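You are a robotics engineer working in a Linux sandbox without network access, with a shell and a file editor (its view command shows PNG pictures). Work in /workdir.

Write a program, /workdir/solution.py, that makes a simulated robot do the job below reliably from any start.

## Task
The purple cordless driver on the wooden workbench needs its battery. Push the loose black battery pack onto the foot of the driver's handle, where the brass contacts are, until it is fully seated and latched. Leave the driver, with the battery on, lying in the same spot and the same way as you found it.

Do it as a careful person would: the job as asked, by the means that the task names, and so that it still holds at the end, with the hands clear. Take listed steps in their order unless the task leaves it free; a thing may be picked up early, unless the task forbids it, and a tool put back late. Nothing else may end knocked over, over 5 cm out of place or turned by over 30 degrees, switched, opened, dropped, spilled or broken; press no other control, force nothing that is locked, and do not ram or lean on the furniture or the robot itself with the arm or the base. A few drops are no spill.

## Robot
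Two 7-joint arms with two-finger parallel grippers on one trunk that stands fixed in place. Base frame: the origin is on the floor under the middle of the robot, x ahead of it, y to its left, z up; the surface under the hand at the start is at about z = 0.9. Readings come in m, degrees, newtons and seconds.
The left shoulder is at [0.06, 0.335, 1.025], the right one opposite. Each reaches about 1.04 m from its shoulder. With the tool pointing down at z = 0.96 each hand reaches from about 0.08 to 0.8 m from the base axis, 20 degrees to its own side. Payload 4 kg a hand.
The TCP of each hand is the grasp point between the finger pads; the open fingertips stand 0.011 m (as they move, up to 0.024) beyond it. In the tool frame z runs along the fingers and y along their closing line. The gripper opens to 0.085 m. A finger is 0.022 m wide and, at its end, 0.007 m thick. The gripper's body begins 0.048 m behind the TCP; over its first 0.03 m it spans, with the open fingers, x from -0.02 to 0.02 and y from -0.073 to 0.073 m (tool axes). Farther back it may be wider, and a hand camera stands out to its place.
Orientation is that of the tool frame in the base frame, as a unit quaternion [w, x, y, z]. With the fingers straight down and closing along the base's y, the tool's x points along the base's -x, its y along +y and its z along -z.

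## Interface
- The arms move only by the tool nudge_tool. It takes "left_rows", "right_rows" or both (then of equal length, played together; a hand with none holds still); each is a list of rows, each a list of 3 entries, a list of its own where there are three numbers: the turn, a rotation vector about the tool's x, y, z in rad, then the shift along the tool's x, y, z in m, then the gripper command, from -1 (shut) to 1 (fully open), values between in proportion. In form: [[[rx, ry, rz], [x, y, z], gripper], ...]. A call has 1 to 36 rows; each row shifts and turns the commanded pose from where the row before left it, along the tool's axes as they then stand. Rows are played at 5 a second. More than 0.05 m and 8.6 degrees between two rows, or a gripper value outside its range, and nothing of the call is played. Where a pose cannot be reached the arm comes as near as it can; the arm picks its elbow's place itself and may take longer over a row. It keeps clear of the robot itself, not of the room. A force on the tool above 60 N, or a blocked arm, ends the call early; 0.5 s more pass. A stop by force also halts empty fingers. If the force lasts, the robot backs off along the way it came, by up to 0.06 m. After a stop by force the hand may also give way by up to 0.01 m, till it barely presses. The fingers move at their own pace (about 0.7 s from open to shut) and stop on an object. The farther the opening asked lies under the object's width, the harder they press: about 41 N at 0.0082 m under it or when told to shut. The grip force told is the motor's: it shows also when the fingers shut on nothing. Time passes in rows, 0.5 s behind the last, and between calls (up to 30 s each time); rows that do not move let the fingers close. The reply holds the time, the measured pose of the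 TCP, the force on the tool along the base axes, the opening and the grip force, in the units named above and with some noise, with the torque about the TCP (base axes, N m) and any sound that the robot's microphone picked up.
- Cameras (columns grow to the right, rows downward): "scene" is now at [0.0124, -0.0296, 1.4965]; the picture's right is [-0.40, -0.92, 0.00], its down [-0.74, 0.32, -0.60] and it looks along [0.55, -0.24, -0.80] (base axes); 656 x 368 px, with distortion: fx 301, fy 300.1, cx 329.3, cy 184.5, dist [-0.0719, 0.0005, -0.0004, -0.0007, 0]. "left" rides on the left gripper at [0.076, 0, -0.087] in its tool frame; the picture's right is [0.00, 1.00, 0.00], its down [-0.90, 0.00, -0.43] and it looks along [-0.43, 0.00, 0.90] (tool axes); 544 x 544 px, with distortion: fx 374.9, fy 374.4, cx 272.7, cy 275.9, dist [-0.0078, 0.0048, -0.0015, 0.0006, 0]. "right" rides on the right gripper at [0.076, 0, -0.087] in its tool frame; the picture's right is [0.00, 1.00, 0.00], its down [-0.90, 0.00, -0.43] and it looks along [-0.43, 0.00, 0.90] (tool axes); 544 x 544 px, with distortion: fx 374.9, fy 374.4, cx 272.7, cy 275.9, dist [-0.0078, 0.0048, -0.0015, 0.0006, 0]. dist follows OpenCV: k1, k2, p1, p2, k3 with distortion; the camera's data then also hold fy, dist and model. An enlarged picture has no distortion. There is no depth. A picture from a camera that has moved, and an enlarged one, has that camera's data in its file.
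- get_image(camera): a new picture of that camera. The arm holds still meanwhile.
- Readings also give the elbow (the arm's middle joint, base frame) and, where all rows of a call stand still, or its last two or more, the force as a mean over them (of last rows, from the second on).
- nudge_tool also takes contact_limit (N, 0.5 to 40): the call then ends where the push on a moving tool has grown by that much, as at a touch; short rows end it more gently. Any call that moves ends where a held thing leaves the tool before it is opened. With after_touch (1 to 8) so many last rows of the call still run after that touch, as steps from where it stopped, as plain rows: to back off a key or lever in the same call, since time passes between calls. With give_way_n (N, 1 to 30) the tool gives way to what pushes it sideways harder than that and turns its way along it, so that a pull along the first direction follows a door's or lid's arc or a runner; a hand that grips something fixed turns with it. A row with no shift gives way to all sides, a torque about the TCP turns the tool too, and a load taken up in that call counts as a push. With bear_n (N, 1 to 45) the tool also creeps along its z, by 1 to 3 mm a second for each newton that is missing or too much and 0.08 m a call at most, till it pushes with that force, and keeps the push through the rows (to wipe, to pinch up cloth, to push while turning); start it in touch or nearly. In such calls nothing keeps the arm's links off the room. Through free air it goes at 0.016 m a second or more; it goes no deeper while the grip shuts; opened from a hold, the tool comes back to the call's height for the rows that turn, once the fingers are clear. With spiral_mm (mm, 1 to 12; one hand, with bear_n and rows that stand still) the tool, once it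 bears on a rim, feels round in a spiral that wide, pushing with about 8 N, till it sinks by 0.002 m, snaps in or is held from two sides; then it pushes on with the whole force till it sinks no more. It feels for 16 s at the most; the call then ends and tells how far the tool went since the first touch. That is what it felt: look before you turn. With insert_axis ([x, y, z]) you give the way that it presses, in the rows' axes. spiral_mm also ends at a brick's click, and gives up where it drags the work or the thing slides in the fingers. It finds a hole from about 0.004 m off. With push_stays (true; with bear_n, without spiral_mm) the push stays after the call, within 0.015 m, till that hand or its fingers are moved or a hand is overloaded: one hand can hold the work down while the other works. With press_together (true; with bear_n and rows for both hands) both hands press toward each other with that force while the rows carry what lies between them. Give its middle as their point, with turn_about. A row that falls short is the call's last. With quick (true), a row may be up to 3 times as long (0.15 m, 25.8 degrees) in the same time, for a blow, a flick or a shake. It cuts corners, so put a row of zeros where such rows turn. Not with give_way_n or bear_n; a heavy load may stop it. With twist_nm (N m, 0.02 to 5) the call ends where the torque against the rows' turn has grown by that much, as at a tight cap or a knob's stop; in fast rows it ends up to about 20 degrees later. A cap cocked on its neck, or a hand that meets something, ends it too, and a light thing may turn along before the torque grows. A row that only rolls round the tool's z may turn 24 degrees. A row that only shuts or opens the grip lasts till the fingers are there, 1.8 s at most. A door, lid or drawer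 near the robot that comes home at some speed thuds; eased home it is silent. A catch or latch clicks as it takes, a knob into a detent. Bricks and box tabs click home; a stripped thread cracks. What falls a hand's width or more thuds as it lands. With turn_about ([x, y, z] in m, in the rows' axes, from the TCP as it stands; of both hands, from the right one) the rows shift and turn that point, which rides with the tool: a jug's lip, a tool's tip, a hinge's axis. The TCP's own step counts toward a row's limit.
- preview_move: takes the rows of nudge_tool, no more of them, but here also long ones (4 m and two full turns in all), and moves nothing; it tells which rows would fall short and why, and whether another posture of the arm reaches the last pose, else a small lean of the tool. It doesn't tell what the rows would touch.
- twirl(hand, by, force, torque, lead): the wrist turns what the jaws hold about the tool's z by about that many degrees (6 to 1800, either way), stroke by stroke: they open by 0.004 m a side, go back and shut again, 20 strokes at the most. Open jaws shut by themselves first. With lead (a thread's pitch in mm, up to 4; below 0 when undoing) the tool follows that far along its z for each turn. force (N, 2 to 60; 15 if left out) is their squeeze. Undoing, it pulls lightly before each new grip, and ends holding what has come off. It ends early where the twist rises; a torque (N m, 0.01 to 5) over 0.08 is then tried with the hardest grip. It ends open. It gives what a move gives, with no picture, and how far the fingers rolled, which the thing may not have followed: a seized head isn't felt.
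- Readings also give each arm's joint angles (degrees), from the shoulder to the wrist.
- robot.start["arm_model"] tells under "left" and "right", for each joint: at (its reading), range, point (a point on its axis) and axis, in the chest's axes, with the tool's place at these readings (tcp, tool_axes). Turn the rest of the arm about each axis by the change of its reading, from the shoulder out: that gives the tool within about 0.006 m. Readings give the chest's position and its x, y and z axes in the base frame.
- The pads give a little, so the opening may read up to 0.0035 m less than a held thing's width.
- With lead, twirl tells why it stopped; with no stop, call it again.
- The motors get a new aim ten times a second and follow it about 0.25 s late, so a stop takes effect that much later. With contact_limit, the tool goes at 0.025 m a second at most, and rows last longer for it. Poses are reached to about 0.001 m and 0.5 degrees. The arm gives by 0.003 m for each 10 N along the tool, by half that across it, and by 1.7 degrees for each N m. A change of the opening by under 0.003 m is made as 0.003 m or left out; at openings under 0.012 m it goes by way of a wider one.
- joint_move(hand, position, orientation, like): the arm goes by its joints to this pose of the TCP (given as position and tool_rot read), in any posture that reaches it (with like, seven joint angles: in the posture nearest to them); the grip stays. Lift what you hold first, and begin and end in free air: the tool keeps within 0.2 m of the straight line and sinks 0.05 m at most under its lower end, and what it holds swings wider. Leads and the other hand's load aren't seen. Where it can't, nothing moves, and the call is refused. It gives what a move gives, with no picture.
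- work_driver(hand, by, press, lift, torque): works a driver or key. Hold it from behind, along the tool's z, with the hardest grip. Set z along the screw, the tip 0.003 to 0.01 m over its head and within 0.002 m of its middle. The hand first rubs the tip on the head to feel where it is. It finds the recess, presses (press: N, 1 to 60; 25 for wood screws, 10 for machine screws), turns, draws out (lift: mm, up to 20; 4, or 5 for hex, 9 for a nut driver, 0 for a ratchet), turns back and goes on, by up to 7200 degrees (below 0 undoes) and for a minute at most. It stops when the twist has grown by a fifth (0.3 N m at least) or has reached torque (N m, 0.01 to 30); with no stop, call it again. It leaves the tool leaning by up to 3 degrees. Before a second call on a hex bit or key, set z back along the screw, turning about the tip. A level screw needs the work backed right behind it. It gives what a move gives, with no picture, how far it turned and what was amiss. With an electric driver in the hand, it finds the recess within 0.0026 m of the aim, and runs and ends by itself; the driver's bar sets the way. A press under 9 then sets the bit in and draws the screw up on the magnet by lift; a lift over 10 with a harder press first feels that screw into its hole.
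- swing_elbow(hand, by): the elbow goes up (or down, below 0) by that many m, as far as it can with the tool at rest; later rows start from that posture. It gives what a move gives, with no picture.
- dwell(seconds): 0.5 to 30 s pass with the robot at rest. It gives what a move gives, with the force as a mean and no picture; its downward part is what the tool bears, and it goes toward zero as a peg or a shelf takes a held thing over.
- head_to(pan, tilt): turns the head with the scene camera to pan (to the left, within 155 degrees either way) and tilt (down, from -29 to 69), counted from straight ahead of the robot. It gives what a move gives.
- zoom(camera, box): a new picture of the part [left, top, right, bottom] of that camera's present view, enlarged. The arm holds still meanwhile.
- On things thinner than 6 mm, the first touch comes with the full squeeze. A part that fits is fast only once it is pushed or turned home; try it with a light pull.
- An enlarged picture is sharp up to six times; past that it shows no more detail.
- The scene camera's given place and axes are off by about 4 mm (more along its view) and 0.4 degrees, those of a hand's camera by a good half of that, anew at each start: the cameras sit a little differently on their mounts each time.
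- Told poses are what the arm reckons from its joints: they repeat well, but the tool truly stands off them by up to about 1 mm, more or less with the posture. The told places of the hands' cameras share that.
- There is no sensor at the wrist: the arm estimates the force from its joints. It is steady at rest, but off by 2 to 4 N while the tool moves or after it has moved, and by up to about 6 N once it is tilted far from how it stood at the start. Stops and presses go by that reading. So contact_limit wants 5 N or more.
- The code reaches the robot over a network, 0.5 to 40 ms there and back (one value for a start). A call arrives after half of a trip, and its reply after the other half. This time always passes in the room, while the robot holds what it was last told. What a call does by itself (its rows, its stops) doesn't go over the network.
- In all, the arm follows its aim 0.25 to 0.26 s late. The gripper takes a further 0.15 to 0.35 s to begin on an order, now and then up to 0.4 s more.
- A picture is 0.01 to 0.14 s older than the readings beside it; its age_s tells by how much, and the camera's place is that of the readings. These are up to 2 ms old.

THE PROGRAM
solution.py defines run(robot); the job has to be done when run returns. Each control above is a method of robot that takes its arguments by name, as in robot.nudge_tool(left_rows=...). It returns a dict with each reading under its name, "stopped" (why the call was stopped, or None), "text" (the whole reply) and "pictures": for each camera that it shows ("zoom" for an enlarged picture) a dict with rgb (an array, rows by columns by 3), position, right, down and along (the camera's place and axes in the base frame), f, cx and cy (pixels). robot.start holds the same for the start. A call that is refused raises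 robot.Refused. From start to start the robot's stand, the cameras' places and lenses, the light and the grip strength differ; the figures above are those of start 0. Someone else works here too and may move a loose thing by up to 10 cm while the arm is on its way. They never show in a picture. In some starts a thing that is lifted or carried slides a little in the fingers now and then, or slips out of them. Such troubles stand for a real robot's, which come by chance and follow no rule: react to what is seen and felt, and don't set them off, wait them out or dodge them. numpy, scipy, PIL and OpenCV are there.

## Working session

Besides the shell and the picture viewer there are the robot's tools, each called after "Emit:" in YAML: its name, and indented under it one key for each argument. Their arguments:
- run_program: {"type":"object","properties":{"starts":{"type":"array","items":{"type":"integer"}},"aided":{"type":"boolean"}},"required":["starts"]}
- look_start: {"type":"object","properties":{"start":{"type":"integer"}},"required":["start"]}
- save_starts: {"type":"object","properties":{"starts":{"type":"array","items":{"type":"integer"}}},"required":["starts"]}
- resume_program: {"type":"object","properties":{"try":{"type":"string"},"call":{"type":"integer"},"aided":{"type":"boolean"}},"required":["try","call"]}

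Start 0 reads:
time_s: 0.0
left_position: [0.4102, 0.2076, 1.1599]
left_tool_rot: [0.0, 0.0, 1.0, 0.0]
left_ft_force: [0.0, 0.0, 0.0]
left_wrist_torque: [0.0, 0.0, 0.0]
left_finger_gap: 0.0853
left_grip_force: 0.1
left_joint angles: [-4.8, 9.7, -29.8, 76.3, 4.9, 95.2, 155.8]
left_elbow: [0.1269, 0.3421, 1.4399]
right_position: [0.3356, -0.171, 1.2142]
right_tool_rot: [0.0, 0.0, 1.0, 0.0]
right_ft_force: [0.0, 0.0, 0.0]
right_wrist_torque: [0.0, 0.0, 0.0]
right_finger_gap: 0.0853
right_grip_force: 0.1
right_joint angles: [28.6, 1.9, -1.3, 73.7, 0.0, 104.5, 150.2]
right_elbow: [0.0749, -0.3279, 1.4452]
chest position: [0.0, -0.0, 1.0248]
chest axes: [[1.0, 0.0, 0.0], [0.0, 1.0, 0.0], [0.0, 0.0, 1.0]]
head pan, tilt: [-23.4, 53.4]
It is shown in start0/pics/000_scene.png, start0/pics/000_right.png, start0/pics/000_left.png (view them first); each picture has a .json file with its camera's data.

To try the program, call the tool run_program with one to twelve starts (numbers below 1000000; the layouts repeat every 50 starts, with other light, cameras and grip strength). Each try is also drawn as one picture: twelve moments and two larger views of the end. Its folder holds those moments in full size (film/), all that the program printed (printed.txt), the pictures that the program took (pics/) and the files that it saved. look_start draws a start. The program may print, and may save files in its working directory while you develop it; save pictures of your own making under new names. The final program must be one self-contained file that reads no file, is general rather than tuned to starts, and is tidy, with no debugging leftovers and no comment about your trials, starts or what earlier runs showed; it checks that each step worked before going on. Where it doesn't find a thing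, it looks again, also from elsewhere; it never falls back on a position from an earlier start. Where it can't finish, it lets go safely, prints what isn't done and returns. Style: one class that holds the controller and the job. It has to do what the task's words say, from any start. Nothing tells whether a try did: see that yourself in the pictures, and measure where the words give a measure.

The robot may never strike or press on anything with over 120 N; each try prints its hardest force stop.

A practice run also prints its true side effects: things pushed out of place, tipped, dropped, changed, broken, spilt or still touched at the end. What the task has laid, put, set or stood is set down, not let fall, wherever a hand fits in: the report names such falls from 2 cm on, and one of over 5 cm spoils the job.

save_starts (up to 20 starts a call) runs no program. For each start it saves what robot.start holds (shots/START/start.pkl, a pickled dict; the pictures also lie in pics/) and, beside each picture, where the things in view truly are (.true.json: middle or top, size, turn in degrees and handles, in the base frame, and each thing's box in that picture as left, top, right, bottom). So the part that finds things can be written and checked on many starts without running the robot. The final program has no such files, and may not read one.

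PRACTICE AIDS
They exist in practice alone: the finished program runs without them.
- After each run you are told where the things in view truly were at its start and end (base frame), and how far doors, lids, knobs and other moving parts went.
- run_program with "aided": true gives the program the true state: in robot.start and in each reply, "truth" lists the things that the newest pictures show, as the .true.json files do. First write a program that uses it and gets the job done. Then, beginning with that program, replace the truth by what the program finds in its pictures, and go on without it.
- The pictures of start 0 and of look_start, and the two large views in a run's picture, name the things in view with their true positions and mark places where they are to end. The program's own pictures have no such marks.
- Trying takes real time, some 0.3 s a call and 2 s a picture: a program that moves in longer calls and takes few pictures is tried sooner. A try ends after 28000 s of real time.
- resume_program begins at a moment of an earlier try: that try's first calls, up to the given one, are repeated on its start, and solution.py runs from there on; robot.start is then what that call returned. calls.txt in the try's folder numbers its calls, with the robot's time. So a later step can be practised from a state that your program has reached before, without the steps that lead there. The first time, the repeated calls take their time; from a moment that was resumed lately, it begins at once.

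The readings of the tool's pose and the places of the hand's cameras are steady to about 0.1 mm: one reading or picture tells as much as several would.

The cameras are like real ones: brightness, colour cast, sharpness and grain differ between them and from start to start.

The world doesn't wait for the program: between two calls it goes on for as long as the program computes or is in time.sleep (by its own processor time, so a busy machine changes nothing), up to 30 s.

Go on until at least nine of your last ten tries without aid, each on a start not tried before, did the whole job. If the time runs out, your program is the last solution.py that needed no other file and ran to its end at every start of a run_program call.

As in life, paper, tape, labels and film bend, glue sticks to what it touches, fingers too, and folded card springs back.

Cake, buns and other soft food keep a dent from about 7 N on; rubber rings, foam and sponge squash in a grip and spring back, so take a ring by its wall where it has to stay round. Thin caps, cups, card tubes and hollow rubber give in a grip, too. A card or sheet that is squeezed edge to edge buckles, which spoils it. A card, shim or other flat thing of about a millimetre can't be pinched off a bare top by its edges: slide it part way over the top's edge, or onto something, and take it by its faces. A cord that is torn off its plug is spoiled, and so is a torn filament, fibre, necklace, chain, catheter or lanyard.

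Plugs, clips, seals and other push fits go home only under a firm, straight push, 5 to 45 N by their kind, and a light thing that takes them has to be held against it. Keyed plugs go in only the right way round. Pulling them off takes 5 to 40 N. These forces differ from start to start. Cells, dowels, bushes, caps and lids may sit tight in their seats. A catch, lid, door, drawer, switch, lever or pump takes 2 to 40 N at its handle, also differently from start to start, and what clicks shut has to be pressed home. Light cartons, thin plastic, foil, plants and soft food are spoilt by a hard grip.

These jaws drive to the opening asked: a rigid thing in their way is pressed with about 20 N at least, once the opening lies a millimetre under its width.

```bash
cd /workdir; ls -laR . | head -50; cat start0/pics/*.json; nproc; free -g; python3 -c "import cv2, scipy, numpy; print(cv2.__version__, scipy.__version__, numpy.__version__)"; pip list 2>/dev/null | head -60
```

```text
.:
total 16
drwxr-xr-x  4 agent agent 4096 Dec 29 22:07 .
drwxr-xr-x 22 root  root  4096 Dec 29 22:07 ..
drwxr-xr-x  2 agent agent 4096 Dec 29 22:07 pics
drwxr-xr-x  3 agent agent 4096 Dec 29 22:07 start0

./pics:
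total 8
drwxr-xr-x 2 agent agent 4096 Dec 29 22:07 .
drwxr-xr-x 4 agent agent 4096 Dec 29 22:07 ..

./start0:
total 12
drwxr-xr-x 3 agent agent 4096 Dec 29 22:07 .
drwxr-xr-x 4 agent agent 4096 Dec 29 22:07 ..
drwxr-xr-x 2 agent agent 4096 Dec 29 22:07 pics

./start0/pics:
total 1116
drwxr-xr-x 2 agent agent   4096 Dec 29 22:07 .
drwxr-xr-x 3 agent agent   4096 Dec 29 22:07 ..
-rw-r--r-- 1 agent agent    273 Jan  1  1970 000_left.json
-rw-r--r-- 1 agent agent 405323 Jan  1  1970 000_left.png
-rw-r--r-- 1 agent agent    276 Jan  1  1970 000_right.json
-rw-r--r-- 1 agent agent 341270 Jan  1  1970 000_right.png
-rw-r--r-- 1 agent agent    280 Jan  1  1970 000_scene.json
-rw-r--r-- 1 agent agent 372335 Jan  1  1970 000_scene.png
{"position": [0.3342, 0.2072, 1.2463], "right": [0.0007, 1.0, 0.0002], "down": [0.9032, -0.0007, 0.429], "along": [0.429, -0.0001, -0.9032], "f": 374.9, "cx": 272.7, "cy": 275.9, "fy": 374.4, "dist": [-0.0078, 0.0048, -0.0015, 0.0006, 0], "model": "radial", "age_s": 0.028}{"position": [0.2594, -0.1712, 1.3015], "right": [0.0008, 1.0, -0.0008], "down": [0.9036, -0.0004, 0.4282], "along": [0.4282, -0.001, -0.9036], "f": 374.9, "cx": 272.7, "cy": 275.9, "fy": 374.4, "dist": [-0.0078, 0.0048, -0.0015, 0.0006, 0], "model": "radial", "age_s": 0.054}{"position": [0.0124, -0.0296, 1.4965], "right": [-0.3972, -0.9177, 0.0], "down": [-0.7368, 0.3189, -0.5962], "along": [0.5471, -0.2368, -0.8028], "f": 301.0, "cx": 329.3, "cy": 184.5, "fy": 300.1, "dist": [-0.0719, 0.0005, -0.0004, -0.0007, 0], "model": "radial", "age_s": 0.031}2
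               total        used        free      shared  buff/cache   available
Mem:               3           0           3           0           0           3
Swap:              0           0           0
4.12.0 1.16.1 2.3.5
```

View /workdir/start0/pics/000_scene.png

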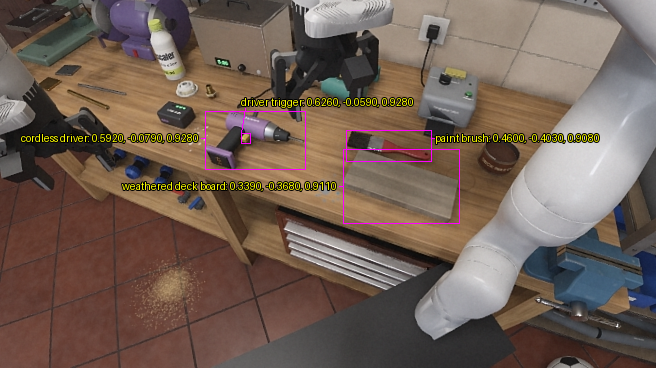

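View /workdir/start0/pics/000_right.png

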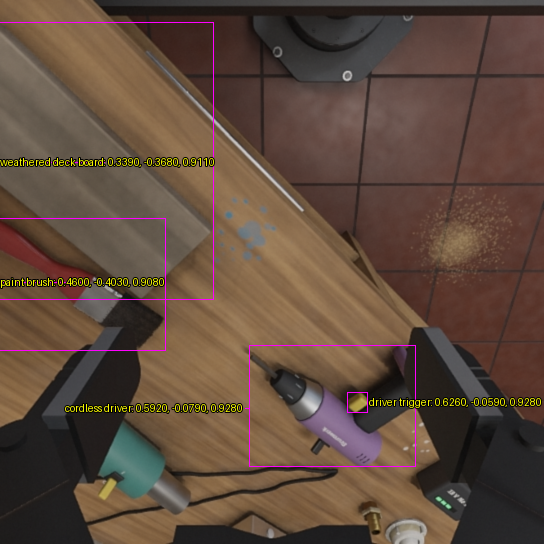

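View /workdir/start0/pics/000_left.png

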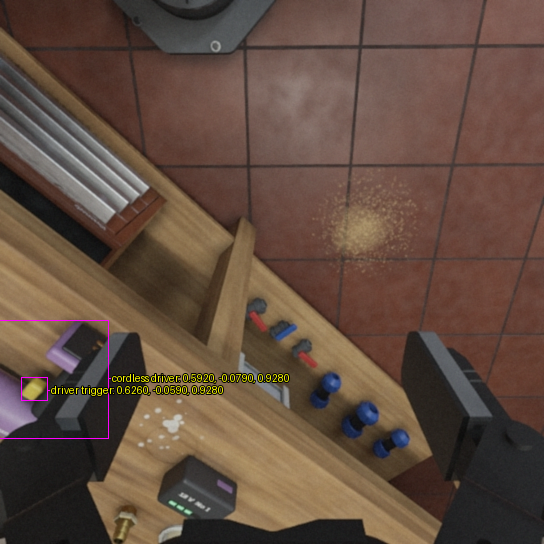

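Emit:
save_starts:
  starts: [0,1,2,3,4,5,6,7,8,9,10,11,12,13,14,15,16,17,18,19]

```text
shots/0: start.pkl, pics/000_scene.true.json, pics/000_right.true.json, pics/000_left.true.json
shots/1: start.pkl, pics/000_scene.true.json, pics/000_right.true.json, pics/000_left.true.json
shots/2: start.pkl, pics/000_scene.true.json, pics/000_right.true.json, pics/000_left.true.json
shots/3: start.pkl, pics/000_scene.true.json, pics/000_right.true.json, pics/000_left.true.json
shots/4: start.pkl, pics/000_scene.true.json, pics/000_right.true.json, pics/000_left.true.json
shots/5: start.pkl, pics/000_scene.true.json, pics/000_right.true.json, pics/000_left.true.json
shots/6: start.pkl, pics/000_scene.true.json, pics/000_right.true.json, pics/000_left.true.json
shots/7: start.pkl, pics/000_scene.true.json, pics/000_right.true.json, pics/000_left.true.json
shots/8: start.pkl, pics/000_scene.true.json, pics/000_right.true.json, pics/000_left.true.json
shots/9: start.pkl, pics/000_scene.true.json, pics/000_right.true.json, pics/000_left.true.json
shots/10: start.pkl, pics/000_scene.true.json, pics/000_right.true.json, pics/000_left.true.json
shots/11: start.pkl, pics/000_scene.true.json, pics/000_right.true.json, pics/000_left.true.json
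shots/12: start.pkl, pics/000_scene.true.json, pics/000_right.true.json, pics/000_left.true.json
shots/13: start.pkl, pics/000_scene.true.json, pics/000_right.true.json, pics/000_left.true.json
shots/14: start.pkl, pics/000_scene.true.json, pics/000_right.true.json, pics/000_left.true.json
shots/15: start.pkl, pics/000_scene.true.json, pics/000_right.true.json, pics/000_left.true.json
shots/16: start.pkl, pics/000_scene.true.json, pics/000_right.true.json, pics/000_left.true.json
shots/17: start.pkl, pics/000_scene.true.json, pics/000_right.true.json, pics/000_left.true.json
shots/18: start.pkl, pics/000_scene.true.json, pics/000_right.true.json, pics/000_left.true.json
shots/19: start.pkl, pics/000_scene.true.json, pics/000_right.true.json, pics/000_left.true.json
```

Emit:
look_start:
  start: 1

```text
time_s: 0.0
left_position: [0.4157, 0.1964, 1.1426]
left_tool_rot: [-0.001, 0.0, 1.0, 0.0]
left_ft_force: [0.0, 0.0, 0.0]
left_wrist_torque: [0.0, 0.0, 0.0]
left_finger_gap: 0.0851
left_grip_force: 0.1
left_joint angles: [-5.9, 11.5, -33.7, 78.0, 6.3, 92.5, 153.0]
left_elbow: [0.1389, 0.3452, 1.4379]
right_position: [0.3458, -0.1487, 1.206]
right_tool_rot: [0.0, 0.0, 1.0, 0.0]
right_ft_force: [0.0, 0.0, 0.0]
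right_wrist_torque: [0.0, 0.0, 0.0]
right_finger_gap: 0.0851
right_grip_force: 0.0
right_joint angles: [31.7, 4.4, -0.5, 72.5, 0.0, 103.0, 147.8]
right_elbow: [0.09, -0.3181, 1.4439]
chest position: [-0.0001, 0.0, 1.0251]
chest axes: [[1.0, -0.0002, 0.0], [0.0002, 1.0, 0.0], [0.0, 0.0, 1.0]]
head pan, tilt: [-20.9, 41.7]
pictures: runs/002_start1/pics/000_scene.png, runs/002_start1/pics/000_right.png, runs/002_start1/pics/000_left.png
```

```bash
cd /workdir; cat shots/0/pics/*.true.json; echo; cat shots/1/pics/*scene.true.json; python3 -c "
import pickle
d=pickle.load(open('shots/0/start.pkl','rb'))
for k,v in d.items():
    if k=='pictures':
        for c,p in v.items(): print(c,{a:(b if a!='rgb' else b.shape) for a,b in p.items()})
    else: print(k,repr(v))
"
```

```text
{"time_s": 0.0, "things": [{"name": "cordless driver", "centre": [0.592, -0.079, 0.928], "size": [0.225, 0.056, 0.171], "yaw": -135.0, "tilt": 90, "foot_top_z": [0.9, 0.956], "handles": [[0.622, -0.014, 0.928]], "box": [-4, 320, 108, 438]}, {"name": "weathered deck board", "centre": [0.339, -0.368, 0.911], "size": [0.26, 0.12, 0.022], "yaw": -137.0, "tilt": 0, "foot_top_z": [0.9, 0.922]}, {"name": "paint brush", "centre": [0.46, -0.403, 0.908], "size": [0.22, 0.051, 0.017], "yaw": 49.0, "tilt": 0, "foot_top_z": [0.9, 0.917], "handles": [[0.417, -0.452, 0.908]]}, {"name": "driver trigger", "centre": [0.626, -0.059, 0.928], "handles": [[0.62, -0.065, 0.928]], "moves": "slides", "axis": [0.71, 0.71, 0.0], "now": -0.0, "shut_open": [0.0, 0.007], "box": [21, 377, 47, 400]}]}{"time_s": 0.0, "things": [{"name": "cordless driver", "centre": [0.592, -0.079, 0.928], "size": [0.225, 0.056, 0.171], "yaw": -135.0, "tilt": 90, "foot_top_z": [0.9, 0.956], "handles": [[0.622, -0.014, 0.928]], "box": [249, 345, 415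, 466]}, {"name": "weathered deck board", "centre": [0.339, -0.368, 0.911], "size": [0.26, 0.12, 0.022], "yaw": -137.0, "tilt": 0, "foot_top_z": [0.9, 0.922], "box": [-4, 22, 213, 299]}, {"name": "paint brush", "centre": [0.46, -0.403, 0.908], "size": [0.22, 0.051, 0.017], "yaw": 49.0, "tilt": 0, "foot_top_z": [0.9, 0.917], "handles": [[0.417, -0.452, 0.908]], "box": [-4, 218, 165, 350]}, {"name": "driver trigger", "centre": [0.626, -0.059, 0.928], "handles": [[0.62, -0.065, 0.928]], "moves": "slides", "axis": [0.71, 0.71, 0.0], "now": -0.0, "shut_open": [0.0, 0.007], "box": [347, 392, 367, 412]}]}{"time_s": 0.0, "things": [{"name": "cordless driver", "centre": [0.592, -0.079, 0.928], "size": [0.225, 0.056, 0.171], "yaw": -135.0, "tilt": 90, "foot_top_z": [0.9, 0.956], "handles": [[0.622, -0.014, 0.928]], "box": [205, 111, 305, 169]}, {"name": "weathered deck board", "centre": [0.339, -0.368, 0.911], "size": [0.26, 0.12, 0.022], "yaw": -137.0, "tilt": 0, "foot_top_z": [0.9, 0.922], "box": [343, 149, 459, 223]}, {"name": "paint brush", "centre": [0.46, -0.403, 0.908], "size": [0.22, 0.051, 0.017], "yaw": 49.0, "tilt": 0, "foot_top_z": [0.9, 0.917], "handles": [[0.417, -0.452, 0.908]], "box": [346, 130, 431, 161]}, {"name": "driver trigger", "centre": [0.626, -0.059, 0.928], "handles": [[0.62, -0.065, 0.928]], "moves": "slides", "axis": [0.71, 0.71, 0.0], "now": -0.0, "shut_open": [0.0, 0.007], "box": [241, 133, 250, 143]}]}
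{"time_s": 0.0, "things": [{"name": "cordless driver", "centre": [0.663, -0.08, 0.928], "size": [0.225, 0.056, 0.171], "yaw": -135.0, "tilt": 90, "foot_top_z": [0.9, 0.956], "handles": [[0.693, -0.014, 0.928]], "box": [215, 165, 307, 219]}, {"name": "weathered deck board", "centre": [0.41, -0.368, 0.911], "size": [0.26, 0.12, 0.022], "yaw": -137.0, "tilt": 0, "foot_top_z": [0.9, 0.922], "box": [342, 203, 455, 278]}, {"name": "paint brush", "centre": [0.53, -0.403, 0.908], "size": [0.22, 0.051, 0.017], "yaw": 49.0, "tilt": 0, "foot_top_z": [0.9, 0.917], "handles": [[0.488, -0.452, 0.908]], "box": [347, 187, 429, 217]}, {"name": "driver trigger", "centre": [0.697, -0.059, 0.928], "handles": [[0.691, -0.065, 0.928]], "moves": "slides", "axis": [0.71, 0.71, 0.0], "now": -0.0, "shut_open": [0.0, 0.007], "box": [249, 185, 257, 194]}]}stopped None
text 'time_s: 0.0\nleft_position: [0.4102, 0.2076, 1.1599]\nleft_tool_rot: [0.0, 0.0, 1.0, 0.0]\nleft_ft_force: [0.0, 0.0, 0.0]\nleft_wrist_torque: [0.0, 0.0, 0.0]\nleft_finger_gap: 0.0853\nleft_grip_force: 0.1\nleft_joint angles: [-4.8, 9.7, -29.8, 76.3, 4.9, 95.2, 155.8]\nleft_elbow: [0.1269, 0.3421, 1.4399]\nright_position: [0.3356, -0.171, 1.2142]\nright_tool_rot: [0.0, 0.0, 1.0, 0.0]\nright_ft_force: [0.0, 0.0, 0.0]\nright_wrist_torque: [0.0, 0.0, 0.0]\nright_finger_gap: 0.0853\nright_grip_force: 0.1\nright_joint angles: [28.6, 1.9, -1.3, 73.7, 0.0, 104.5, 150.2]\nright_elbow: [0.0749, -0.3279, 1.4452]\nchest position: [0.0, -0.0, 1.0248]\nchest axes: [[1.0, 0.0, 0.0], [0.0, 1.0, 0.0], [0.0, 0.0, 1.0]]\nhead pan, tilt: [-23.4, 53.4]'
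time_s 0.0
left_position [0.4102, 0.2076, 1.1599]
left_tool_rot [0.0, 0.0, 1.0, 0.0]
left_ft_force [0.0, 0.0, 0.0]
left_wrist_torque [0.0, 0.0, 0.0]
left_finger_gap 0.0853
left_grip_force 0.1
left_joint angles [-4.8, 9.7, -29.8, 76.3, 4.9, 95.2, 155.8]
left_elbow [0.1269, 0.3421, 1.4399]
right_position [0.3356, -0.171, 1.2142]
right_tool_rot [0.0, 0.0, 1.0, 0.0]
right_ft_force [0.0, 0.0, 0.0]
right_wrist_torque [0.0, 0.0, 0.0]
right_finger_gap 0.0853
right_grip_force 0.1
right_joint angles [28.6, 1.9, -1.3, 73.7, 0.0, 104.5, 150.2]
right_elbow [0.0749, -0.3279, 1.4452]
chest position [0.0, -0.0, 1.0248]
chest axes [[1.0, 0.0, 0.0], [0.0, 1.0, 0.0], [0.0, 0.0, 1.0]]
head pan, tilt [-23.4, 53.4]
scene {'position': array([ 0.0124, -0.0296,  1.4965]), 'right': array([-0.3972, -0.9177,  0.    ]), 'down': array([-0.7368,  0.3189, -0.5962]), 'along': array([ 0.5471, -0.2368, -0.8028]), 'f': 301.0, 'cx': 329.3, 'cy': 184.5, 'fy': 300.1, 'dist': array([-0.0719,  0.0005, -0.0004, -0.0007,  0.    ]), 'model': 'radial', 'age_s': 0.031, 'rgb': (368, 656, 3)}
right {'position': array([ 0.2594, -0.1712,  1.3015]), 'right': array([ 8.e-04,  1.e+00, -8.e-04]), 'down': array([ 9.036e-01, -4.000e-04,  4.282e-01]), 'along': array([ 0.4282, -0.001 , -0.9036]), 'f': 374.9, 'cx': 272.7, 'cy': 275.9, 'fy': 374.4, 'dist': array([-0.0078,  0.0048, -0.0015,  0.0006,  0.    ]), 'model': 'radial', 'age_s': 0.054, 'rgb': (544, 544, 3)}
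left {'position': array([0.3342, 0.2072, 1.2463]), 'right': array([7.e-04, 1.e+00, 2.e-04]), 'down': array([ 9.032e-01, -7.000e-04,  4.290e-01]), 'along': array([ 4.290e-01, -1.000e-04, -9.032e-01]), 'f': 374.9, 'cx': 272.7, 'cy': 275.9, 'fy': 374.4, 'dist': array([-0.0078,  0.0048, -0.0015,  0.0006,  0.    ]), 'model': 'radial', 'age_s': 0.028, 'rgb': (544, 544, 3)}
arm_model {'left': {'at': [-4.84, 9.73, -29.85, 76.31, 4.9, 95.2, 155.76], 'range': [[-175.0, 175.0], [-126.0, 126.0], [-175.0, 175.0], [2.0, 145.0], [-175.0, 175.0], [-117.0, 117.0], [-175.0, 175.0]], 'point': [[0.06, 0.33, -0.1284], [0.0595, 0.3354, 0.0], [0.0944, 0.3447, 0.2074], [0.1272, 0.3419, 0.4152], [0.3139, 0.251, 0.4347], [0.41, 0.2076, 0.4443], [0.41, 0.2076, 0.2769]], 'axis': [[0.0, 0.0, -1.0], [-0.0844, 0.9964, 0.0], [0.1684, 0.0143, 0.9856], [0.4156, 0.9057, -0.0841], [0.9083, -0.4083, 0.0908], [0.41, 0.9121, 0.0009], [0.0006, 0.0007, -1.0]], 'slides': [False, False, False, False, False, False, False], 'tcp': [0.4101, 0.2077, 0.1348], 'tool_axes': [[-1.0, -0.0006, -0.0006], [-0.0006, 1.0, 0.0007], [0.0006, 0.0007, -1.0]]}, 'right': {'at': [28.6, 1.89, -1.26, 73.68, 0.03, 104.46, 150.17], 'range': [[-175.0, 175.0], [-126.0, 126.0], [-175.0, 175.0], [2.0, 145.0], [-175.0, 175.0], [-117.0, 117.0], [-175.0, 175.0]], 'point': [[0.06, -0.33, -0.1284], [0.0626, -0.3347, 0.0], [0.0717, -0.337, 0.2103], [0.0746, -0.3282, 0.4205], [0.2465, -0.2222, 0.4725], [0.3354, -0.1709, 0.4989], [0.3352, -0.1708, 0.3314]], 'axis': [[0.0, 0.0, 1.0], [-0.4787, 0.878, 0.0], [-0.0289, -0.0158, -0.9995], [-0.4979, 0.8672, 0.0007], [-0.8399, -0.482, -0.2493], [-0.4978, 0.8673, 0.0002], [0.0005, 0.0001, 1.0]], 'slides': [False, False, False, False, False, False, False], 'tcp': [0.3352, -0.1708, 0.1894], 'tool_axes': [[-1.0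, -0.0004, 0.0005], [-0.0004, 1.0, -0.0001], [-0.0005, -0.0001, -1.0]]}}
```

View /workdir/runs/002_start1/pics/000_scene.png

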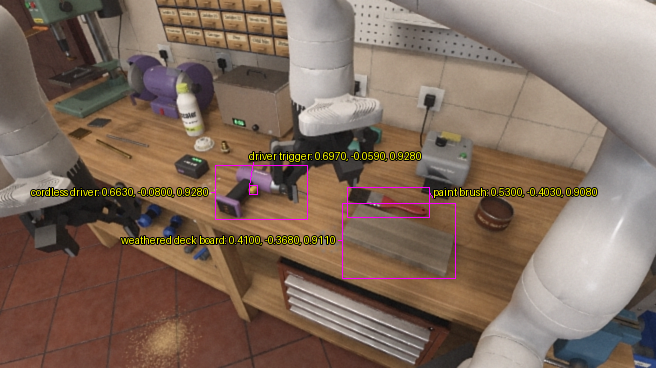

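Emit:
save_starts:
  starts: [20,21,22,23,24,25,26,27,28,29]

```text
shots/20: start.pkl, pics/000_scene.true.json, pics/000_right.true.json, pics/000_left.true.json
shots/21: start.pkl, pics/000_scene.true.json, pics/000_right.true.json, pics/000_left.true.json
shots/22: start.pkl, pics/000_scene.true.json, pics/000_right.true.json, pics/000_left.true.json
shots/23: start.pkl, pics/000_scene.true.json, pics/000_right.true.json, pics/000_left.true.json
shots/24: start.pkl, pics/000_scene.true.json, pics/000_right.true.json, pics/000_left.true.json
shots/25: start.pkl, pics/000_scene.true.json, pics/000_right.true.json, pics/000_left.true.json
shots/26: start.pkl, pics/000_scene.true.json, pics/000_right.true.json, pics/000_left.true.json
shots/27: start.pkl, pics/000_scene.true.json, pics/000_right.true.json, pics/000_left.true.json
shots/28: start.pkl, pics/000_scene.true.json, pics/000_right.true.json, pics/000_left.true.json
shots/29: start.pkl, pics/000_scene.true.json, pics/000_right.true.json, pics/000_left.true.json
```

```bash
cd /workdir; ls; ls shots; python3 -c "
import pickle,json,glob
import numpy as np, cv2
ims=[]
for s in range(30):
    d=pickle.load(open(f'shots/{s}/start.pkl','rb'))
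    th={}
    for f in glob.glob(f'shots/{s}/pics/*.true.json'):
        for t in json.load(open(f))['things']: th[t['name']]=t
    dr=th.get('cordless driver',{})
    print(s,dr.get('centre'),dr.get('yaw'),dr.get('tilt'),dr.get('size'),dr.get('handles'),d['head pan, tilt'],[k for k in th if 'driver' not in k])
    ims.append(d['pictures']['scene']['rgb'])
for k in range(0,30,10):
    m=np.vstack([np.hstack([cv2.resize(x,(656,368)) for x in ims[k+i:k+i+2]]) for i in range(0,10,2)])
    cv2.imwrite(f'pics/m{k}.png',m[...,::-1])
"
```

```text
pics
runs
shots
start0
0
1
10
11
12
13
14
15
16
17
18
19
2
20
21
22
23
24
25
26
27
28
29
3
4
5
6
7
8
9
0 [0.592, -0.079, 0.928] -135.0 90 [0.225, 0.056, 0.171] [[0.622, -0.014, 0.928]] [-23.4, 53.4] ['weathered deck board', 'paint brush']
1 [0.663, -0.08, 0.928] -135.0 90 [0.225, 0.056, 0.171] [[0.693, -0.014, 0.928]] [-20.9, 41.7] ['weathered deck board', 'paint brush']
2 [0.663, -0.15, 0.928] -135.0 90 [0.225, 0.056, 0.171] [[0.693, -0.085, 0.928]] [-22.8, 45.9] ['weathered deck board', 'paint brush', 'direction switch']
3 [0.592, -0.15, 0.928] -135.0 90 [0.225, 0.056, 0.171] [[0.622, -0.085, 0.928]] [-26.5, 34.5] ['weathered deck board', 'battery pack', 'paint brush', 'direction switch']
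4 [0.627, -0.115, 0.928] -135.0 90 [0.225, 0.056, 0.171] [[0.657, -0.049, 0.928]] [0.8, 49.9] ['weathered deck board', 'paint brush', 'direction switch']
5 [0.592, -0.08, 0.928] -135.0 90 [0.225, 0.056, 0.171] [[0.622, -0.014, 0.928]] [-4.5, 51.7] ['weathered deck board', 'paint brush', 'direction switch', 'battery pack']
6 [0.663, -0.079, 0.928] -135.0 90 [0.225, 0.056, 0.171] [[0.693, -0.014, 0.928]] [0.3, 45.3] ['weathered deck board', 'paint brush', 'direction switch']
7 [0.663, -0.15, 0.928] -135.0 90 [0.225, 0.056, 0.171] [[0.693, -0.084, 0.928]] [6.7, 46.2] ['weathered deck board', 'paint brush', 'direction switch']
8 [0.592, -0.15, 0.928] -135.0 90 [0.225, 0.056, 0.171] [[0.622, -0.085, 0.928]] [0.9, 44.1] ['weathered deck board', 'paint brush']
9 [0.627, -0.115, 0.928] -135.0 90 [0.225, 0.056, 0.171] [[0.657, -0.049, 0.928]] [-24.4, 36.3] ['weathered deck board', 'paint brush']
10 [0.592, -0.08, 0.928] -135.0 90 [0.225, 0.056, 0.171] [[0.622, -0.014, 0.928]] [-1.4, 46.7] ['weathered deck board', 'paint brush', 'direction switch', 'battery pack']
11 [0.663, -0.08, 0.928] -135.0 90 [0.225, 0.056, 0.171] [[0.693, -0.014, 0.928]] [10.5, 51.5] ['weathered deck board', 'paint brush']
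12 [0.663, -0.15, 0.928] -135.0 90 [0.225, 0.056, 0.171] [[0.693, -0.085, 0.928]] [-13.3, 45.0] ['weathered deck board', 'paint brush']
13 [0.592, -0.15, 0.928] -135.0 90 [0.225, 0.056, 0.171] [[0.622, -0.085, 0.928]] [-16.2, 42.1] ['weathered deck board', 'direction switch', 'paint brush']
14 [0.627, -0.115, 0.928] -135.0 90 [0.225, 0.056, 0.171] [[0.657, -0.049, 0.928]] [-8.8, 33.9] ['weathered deck board', 'paint brush', 'direction switch']
15 [0.592, -0.079, 0.928] -135.0 90 [0.225, 0.056, 0.171] [[0.622, -0.014, 0.928]] [3.7, 51.8] ['weathered deck board', 'paint brush']
16 [0.663, -0.08, 0.928] -135.0 90 [0.225, 0.056, 0.171] [[0.693, -0.014, 0.928]] [-20.2, 51.7] ['weathered deck board', 'paint brush']
17 [0.663, -0.15, 0.928] -135.0 90 [0.225, 0.056, 0.171] [[0.693, -0.085, 0.928]] [-27.1, 35.9] ['weathered deck board', 'paint brush', 'direction switch']
18 [0.592, -0.15, 0.928] -135.0 90 [0.225, 0.056, 0.171] [[0.622, -0.085, 0.928]] [-3.4, 50.7] ['weathered deck board', 'direction switch', 'paint brush']
19 [0.627, -0.115, 0.928] -135.0 90 [0.225, 0.056, 0.171] [[0.657, -0.049, 0.928]] [-19.9, 40.9] ['weathered deck board', 'paint brush']
20 [0.592, -0.08, 0.928] -135.0 90 [0.225, 0.056, 0.171] [[0.622, -0.014, 0.928]] [8.8, 46.7] ['weathered deck board', 'paint brush']
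21 [0.663, -0.08, 0.928] -135.0 90 [0.225, 0.056, 0.171] [[0.693, -0.014, 0.928]] [-12.4, 41.3] ['weathered deck board', 'paint brush']
22 [0.663, -0.15, 0.928] -135.0 90 [0.225, 0.056, 0.171] [[0.693, -0.085, 0.928]] [-26.1, 39.7] ['weathered deck board']
23 [0.592, -0.15, 0.928] -135.0 90 [0.225, 0.056, 0.171] [[0.622, -0.085, 0.928]] [-24.7, 46.2] ['weathered deck board', 'direction switch', 'paint brush', 'heat gun switch']
24 [0.627, -0.115, 0.928] -135.0 90 [0.225, 0.056, 0.171] [[0.657, -0.049, 0.928]] [-17.3, 52.4] ['weathered deck board', 'paint brush']
25 [0.592, -0.08, 0.928] -135.0 90 [0.225, 0.056, 0.171] [[0.622, -0.014, 0.928]] [-15.6, 36.8] ['weathered deck board', 'paint brush', 'direction switch', 'heat gun']
26 [0.663, -0.08, 0.928] -135.0 90 [0.225, 0.056, 0.171] [[0.693, -0.014, 0.928]] [-18.7, 39.3] ['weathered deck board', 'paint brush', 'direction switch']
27 [0.663, -0.15, 0.928] -135.0 90 [0.225, 0.056, 0.171] [[0.693, -0.085, 0.928]] [2.3, 37.0] ['weathered deck board', 'paint brush', 'direction switch']
28 [0.592, -0.15, 0.928] -135.0 90 [0.225, 0.056, 0.171] [[0.622, -0.084, 0.928]] [-22.2, 47.3] ['weathered deck board', 'direction switch', 'paint brush']
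29 [0.627, -0.115, 0.928] -135.0 90 [0.225, 0.056, 0.171] [[0.657, -0.049, 0.928]] [13.1, 52.7] ['weathered deck board', 'paint brush', 'direction switch']
```

View /workdir/pics/m0.png

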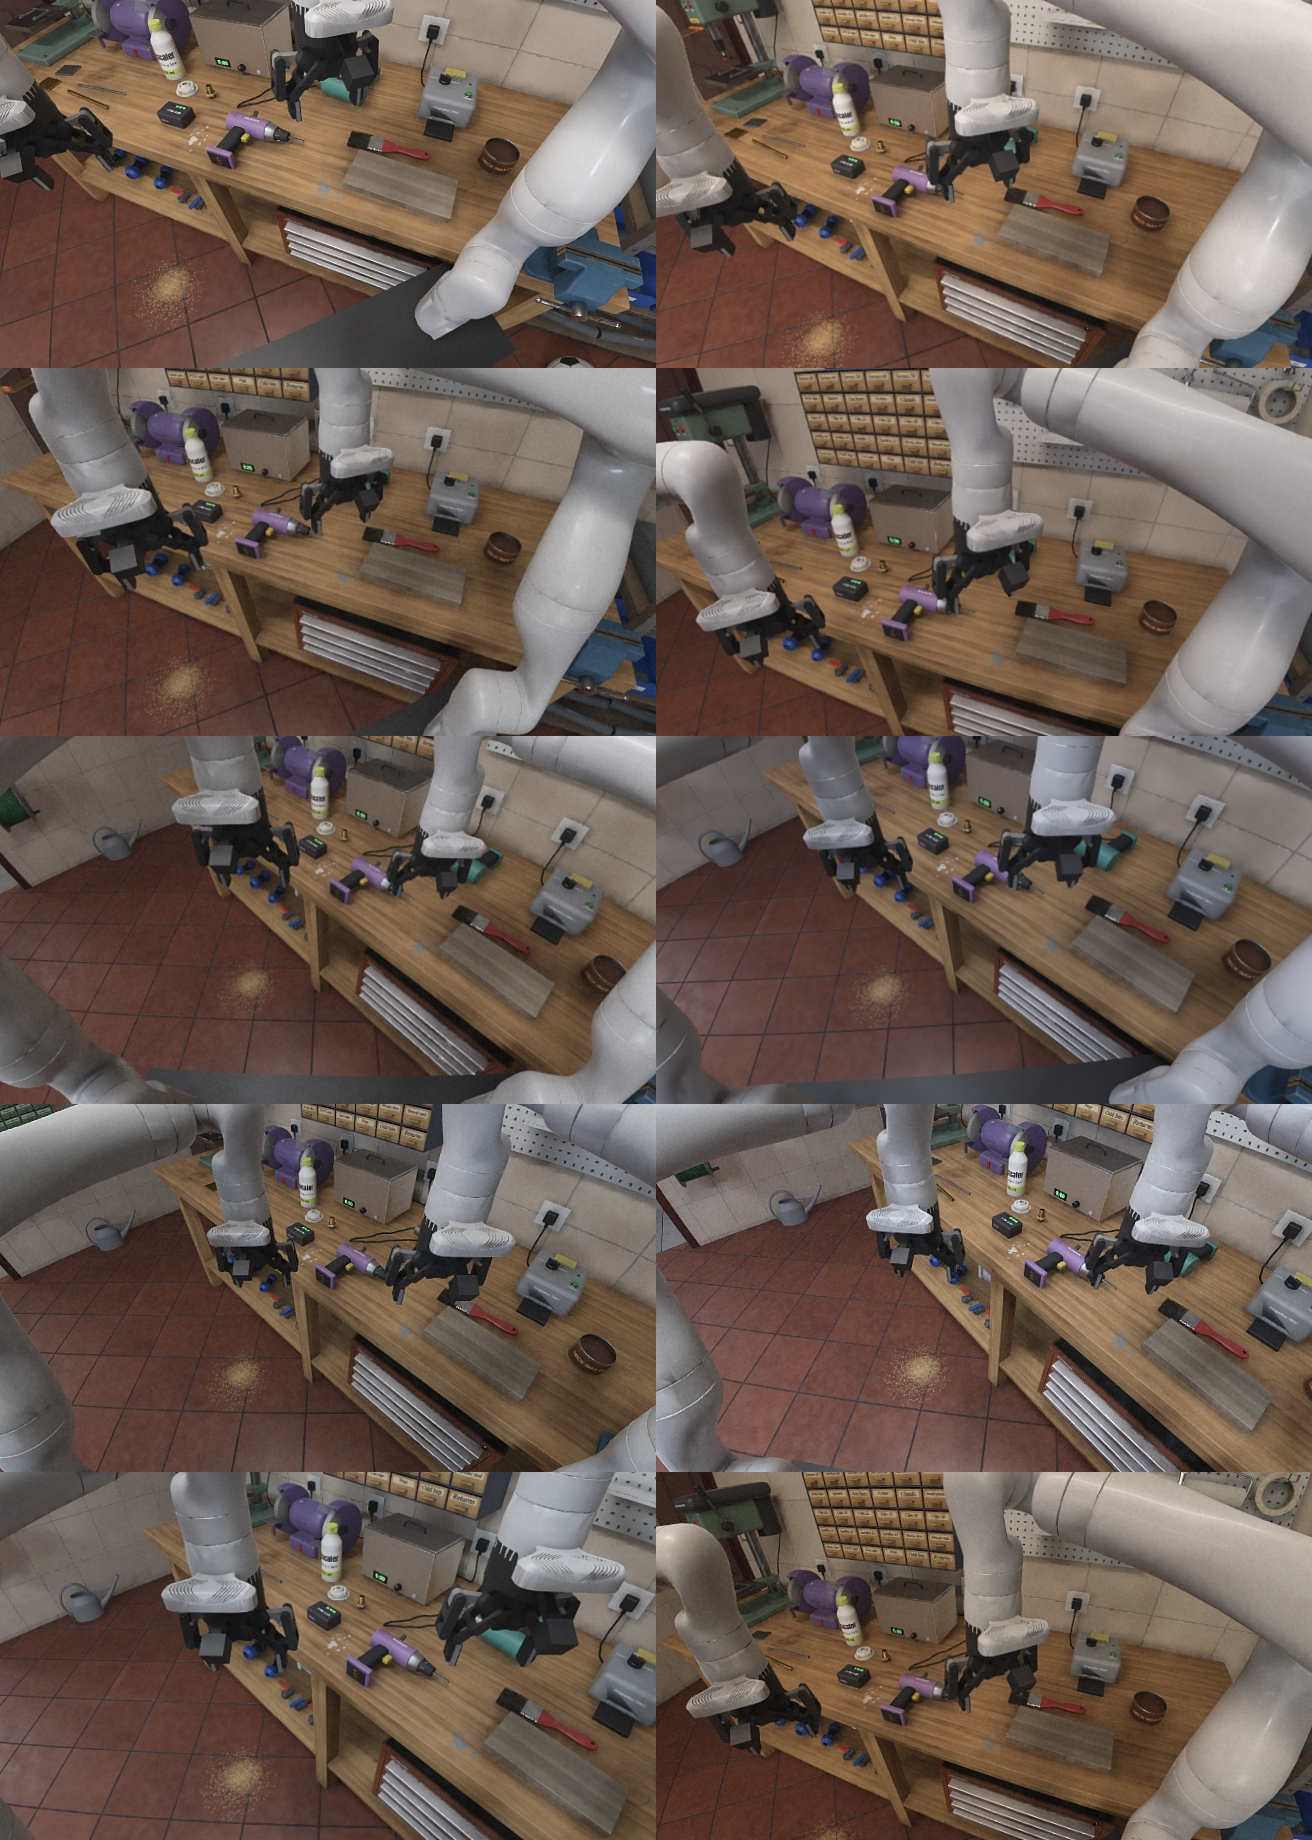

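```bash
cd /workdir; python3 -c "
import pickle,json,glob
for s in range(30):
    th={}
    for f in glob.glob(f'shots/{s}/pics/*.true.json'):
        for t in json.load(open(f))['things']: th[t['name']]=t
    for k in th:
        if k in ('battery pack','heat gun') or (k=='direction switch' and s<5): print(s,th[k])
"
```

```text
2 {'name': 'direction switch', 'centre': [0.771, -0.178, 0.934], 'handles': [[0.776, -0.182, 0.937]], 'moves': 'turns', 'axis': [0.71, 0.71, 0.0], 'pivot': [0.764, -0.17, 0.928], 'now': 0.0, 'shut_open': [0.0, 56.0]}
3 {'name': 'battery pack', 'centre': [0.813, 0.035, 0.921], 'size': [0.09, 0.06, 0.042], 'yaw': 45.0, 'tilt': 0, 'foot_top_z': [0.9, 0.942], 'box': [148, 476, 240, 552]}
3 {'name': 'direction switch', 'centre': [0.701, -0.178, 0.934], 'handles': [[0.705, -0.182, 0.937]], 'moves': 'turns', 'axis': [0.71, 0.71, 0.0], 'pivot': [0.693, -0.17, 0.928], 'now': 0.0, 'shut_open': [0.0, 56.0]}
4 {'name': 'direction switch', 'centre': [0.736, -0.142, 0.934], 'handles': [[0.74, -0.147, 0.937]], 'moves': 'turns', 'axis': [0.71, 0.71, 0.0], 'pivot': [0.729, -0.135, 0.928], 'now': 0.0, 'shut_open': [0.0, 56.0]}
5 {'name': 'battery pack', 'centre': [0.813, 0.106, 0.921], 'size': [0.09, 0.06, 0.042], 'yaw': 45.0, 'tilt': 0, 'foot_top_z': [0.9, 0.942], 'box': [174, 476, 261, 531]}
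10 {'name': 'battery pack', 'centre': [0.813, 0.106, 0.921], 'size': [0.09, 0.06, 0.042], 'yaw': 45.0, 'tilt': 0, 'foot_top_z': [0.9, 0.942], 'box': [156, 485, 245, 550]}
25 {'name': 'heat gun', 'centre': [0.771, -0.415, 0.935], 'size': [0.205, 0.179, 0.07], 'yaw': 35.0, 'tilt': 0, 'foot_top_z': [0.9, 0.97], 'handles': [[0.735, -0.476, 0.932]]}
```

```bash
mkdir -p /workdir/dev; cd /workdir; cat > dev/base.py <<'EOF'
import numpy as np, cv2, pickle
from scipy.spatial.transform import Rotation as Rot

def unit(v):
    v=np.asarray(v,float); return v/np.linalg.norm(v)
def frame(z,x):
    z=unit(z); x=np.asarray(x,float); x=unit(x-z*(x@z)); return np.column_stack([x,np.cross(z,x),z])
class B:
    def __init__(s,robot):
        s.r=robot; s.last=robot.start; s.grip={'left':1.0,'right':1.0}; s.n=0
    def pose(s,h):
        q=s.last[h+'_tool_rot']
        return np.array(s.last[h+'_position']),Rot.from_quat([q[1],q[2],q[3],q[0]]).as_matrix()
    def rows(s,h,p,R,g=None,step=0.04,turn=0.13):
        p0,R0=s.pose(h)
        g=s.grip[h] if g is None else g
        rv=Rot.from_matrix(R0.T@R).as_rotvec()
        n=int(max(1,np.ceil(np.linalg.norm(p-p0)/step),np.ceil(np.linalg.norm(rv)/turn)))
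        out=[]
        for i in range(n):
            Ri=R0@Rot.from_rotvec(rv*i/n).as_matrix()
            out.append([(rv/n).tolist(),(Ri.T@(p-p0)/n).tolist(),g])
        return out
    def move(s,h,p,R,g=None,step=0.04,turn=0.13,**kw):
        p=np.asarray(p,float)
        rows=s.rows(h,p,R,g,step,turn)
        if g is not None: s.grip[h]=g
        for i in range(0,len(rows),36):
            s.last=s.r.nudge_tool(**{h+'_rows':rows[i:i+36]},**kw)
        p1,R1=s.pose(h)
        print(h,'move',p.round(4),'err',((p1-p)*1000).round(1),np.degrees(Rot.from_matrix(R1@R.T).as_rotvec()).round(2),s.last['stopped'],'F',s.last[h+'_ft_force'],'gap',s.last[h+'_finger_gap'],'q',s.last[h+'_joint angles'],'pics',list(s.last.get('pictures',{})))
        return s.last
    def proj(s,pic,P):
        d=np.asarray(P)-pic['position']
        x,y,z=d@pic['right'],d@pic['down'],d@pic['along']
        x,y=x/z,y/z
        k=pic.get('dist',[0]*5); r2=x*x+y*y; f=1+k[0]*r2+k[1]*r2*r2
        return np.array([pic['f']*x*f+pic['cx'],pic.get('fy',pic['f'])*y*f+pic['cy']])
    def save(s,pic,name):
        pickle.dump(pic,open(name+'.pkl','wb'))
    def zoom_at(s,cam,P,half,name):
        pic=s.r.get_image(camera=cam)['pictures'][cam]
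        u,v=s.proj(pic,P)
        H,W=pic['rgb'].shape[:2]
        a=half*W/H
        o=s.r.zoom(camera=cam,box=[int(max(0,u-a)),int(max(0,v-half)),int(min(W,u+a)),int(min(H,v+half))])
        print(name,o['text'][-400:])
        z=o['pictures']['zoom']; print({k:(v if k!='rgb' else v.shape) for k,v in z.items()})
        s.save(pic,name+'_full'); s.save(z,name)
EOF
cat dev/base.py > solution.py; cat >> solution.py <<'EOF'
def run(robot):
    b=B(robot)
    print(robot.start.get('truth'))
    D=np.array([0.592,-0.079,0.928]); Bt=np.array([0.813,0.106,0.921])
    X=unit([-1,-1,0]); Z=unit([1,-1,0]); dn=np.array([0,0,-1.])
    foot=D-0.08*Z-0.02*X
    b.zoom_at('scene',foot,32,'s_foot')
    b.zoom_at('scene',Bt,32,'s_bat')
    R=frame(dn,-Z)
    b.move('right',[0.3,-0.3,1.2],frame(dn,[-1,0,0]))
    o=b.move('left',D+[0,0,0.14]-0.05*Z,R)
    print(o['text'])
    b.zoom_at('left',D,150,'l_top')
    R=frame(dn+0.8*Z,-Z)
    b.move('left',foot-0.12*R[:,2]+[0,0,0.02],R)
    b.zoom_at('left',foot,90,'l_foot')
    R=frame(dn,-Z)
    b.move('left',D+[0,0,0.16]-0.05*Z,R)
    b.move('left',Bt+[0,0,0.14]-0.03*Z,R)
    b.zoom_at('left',Bt,90,'l_bat')
    R=frame(dn+0.6*Z,-Z)
    b.move('left',Bt-0.11*R[:,2]+[0,0,0.02],R)
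    b.zoom_at('left',Bt,90,'l_bat2')
    R=frame(dn-0.5*X,X)
    b.move('left',Bt-0.13*R[:,2]+[0,0,0.02],R)
    b.zoom_at('left',Bt,90,'l_bat3')
EOF
```

```text
(no output)
```

Emit:
run_program:
  starts: [0]
  aided: true

```text
start 0: the program crashed; ended at 10 s after 15 calls; force stops 0; side effects: none; picture: runs/004_start0/film.png
truly, at the start (base frame, m): cordless driver middle [0.592, -0.079, 0.928], turned -135.0 degrees; weathered deck board middle [0.339, -0.368, 0.911], turned -137.0 degrees; paint brush middle [0.46, -0.403, 0.908], turned 49.0 degrees; driver trigger middle [0.626, -0.059, 0.928], slid to -0.0 (shut 0.0, open 0.007)
truly, at the end (base frame, m): cordless driver middle [0.592, -0.079, 0.928], turned -135.0 degrees; driver trigger middle [0.626, -0.059, 0.928], slid to -0.0 (shut 0.0, open 0.007); direction switch middle [0.701, -0.107, 0.934], turned to 0.0 degrees (shut 0.0, open 56.0); weathered deck board middle [0.339, -0.368, 0.911], turned -137.0 degrees; battery pack middle [0.813, 0.106, 0.921], turned 45.0 degrees; paint brush middle [0.46, -0.403, 0.908], turned 49.0 degrees; scaled hose barb middle [0.884, -0.007, 0.922], turned 45.0 degrees; heat gun switch middle [0.724, -0.386, 0.981], turned to -0.0 degrees (shut 0.0, open 56.0); ultrasonic bath power button middle [0.917, -0.174, 0.926], slid to -0.0 (shut 0.0, open 0.002); ultrasonic bath timer knob middle [0.956, -0.127, 0.932], turned to 0.0 degrees (shut 0.0, open 270.0); heat gun middle [0.772, -0.414, 0.935], turned 35.0 degrees; heat gun cord middle [0.842, -0.326, 0.91]; tin of deck wax middle [0.304, -0.643, 0.925], turned -135.0 degrees; scaled return nozzle middle [0.955, 0.064, 0.914], turned 45.0 degrees
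truly, parts that move: driver trigger slides from 0 (shut) to 7 (open) mm: -0 at the start, -0 to -0 on the way, -0 at the end; direction switch turns from 0 (shut) to 56 (open) degrees: 0 at the start, 0 to 0 on the way, 0 at the end; heat gun switch turns from 0 (shut) to 56 (open) degrees: -0 at the start, -0 to -0 on the way, -0 at the end; ultrasonic bath power button slides from 0 (shut) to 2 (open) mm: -0 at the start, -0 to -0 on the way, -0 at the end; ultrasonic bath timer knob turns from 0 (shut) to 270 (open) degrees: 0 at the start, 0 to 0 on the way, 0 at the end
nger_gap: 0.0853
left_grip_force: 0.1
left_joint angles: [26.6, 54.8, -57.3, 26.2, 46.7, 108.9, 175.3]
left_elbow: [0.3678, 0.1849, 1.272]
right_position: [0.2992, -0.2996, 1.2003]
right_tool_rot: [0.0, 0.0, 1.0, 0.0]
right_ft_force: [1.2, -1.6, -0.3]
right_wrist_torque: [0.19, 0.05, 0.19]
right_finger_gap: 0.0853
right_grip_force: 0.1
right_joint angles: [19.5, -9.4, 9.6, 86.5, 1.6, 102.8, 170.3]
right_elbow: [-0.0021, -0.358, 1.44]
left joints allow a turn about the tool's z of: [0.0, -360.0]
chest position: [0.0, -0.0, 1.0248]
chest axes: [[1.0, 0.0, 0.0001], [0.0, 1.0, 0.0], [-0.0001, 0.0, 1.0]]
head pan, tilt: [-23.4, 53.4]
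l_top 1.80 times; it has an f, cx and cy of its own
{'position': array([0.5026, 0.01  , 1.1542]), 'right': array([0.7072, 0.7071, 0.0013]), 'down': array([ 0.6389, -0.6398,  0.4273]), 'along': array([ 0.3029, -0.3013, -0.9041]), 'f': 676.6, 'cx': 273.4, 'cy': 227.5, 'age_s': 0.051, 'rgb': (544, 544, 3)}
left move [0.4966 0.0447 1.0417] err [ 0.  -0.4  0.6] [-0.49 -0.24 -0.13] None F [-3.7, 2.5, 3.6] gap 0.0853 q [-31.9, 38.2, -91.4, 110.3, 64.8, 41.7, 139.2] pics []
l_foot 3.02 times; it has an f, cx and cy of its own
{'position': array([0.4165, 0.1247, 1.0614]), 'right': array([ 0.7093,  0.7049, -0.0059]), 'down': array([ 0.3062, -0.3006,  0.9032]), 'along': array([ 0.6349, -0.6424, -0.4291]), 'f': 1131.0, 'cx': 265.0, 'cy': 470.9, 'age_s': 0.052, 'rgb': (544, 544, 3)}
left move [ 0.5566 -0.0436  1.088 ] err [-0.4  0.3 -2.8] [-0.11  0.04  0.08] None F [-0.7, 1.1, 0.8] gap 0.0853 q [28.1, 59.1, -84.1, 19.7, 73.2, 117.0, 174.7] pics []
left move [0.7918 0.1272 1.061 ] err [-234.3 -169.3   24.6] [-0.15 -0.06  0.08] None F [-1.2, 1.8, 1.2] gap 0.0853 q [28.0, 59.0, -84.0, 19.6, 73.2, 117.0, 175.0] pics []
Traceback (most recent call last):
  File "solution.py", line 69, in run
    b.zoom_at('left',Bt,90,'l_bat')
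    ~~~~~~~~~^^^^^^^^^^^^^^^^^^^^^^
  File "solution.py", line 46, in zoom_at
    o=s.r.zoom(camera=cam,box=[int(max(0,u-a)),int(max(0,v-half)),int(min(W,u+a)),int(min(H,v+half))])
Refused: 549 is not a number from 0 to 544
```

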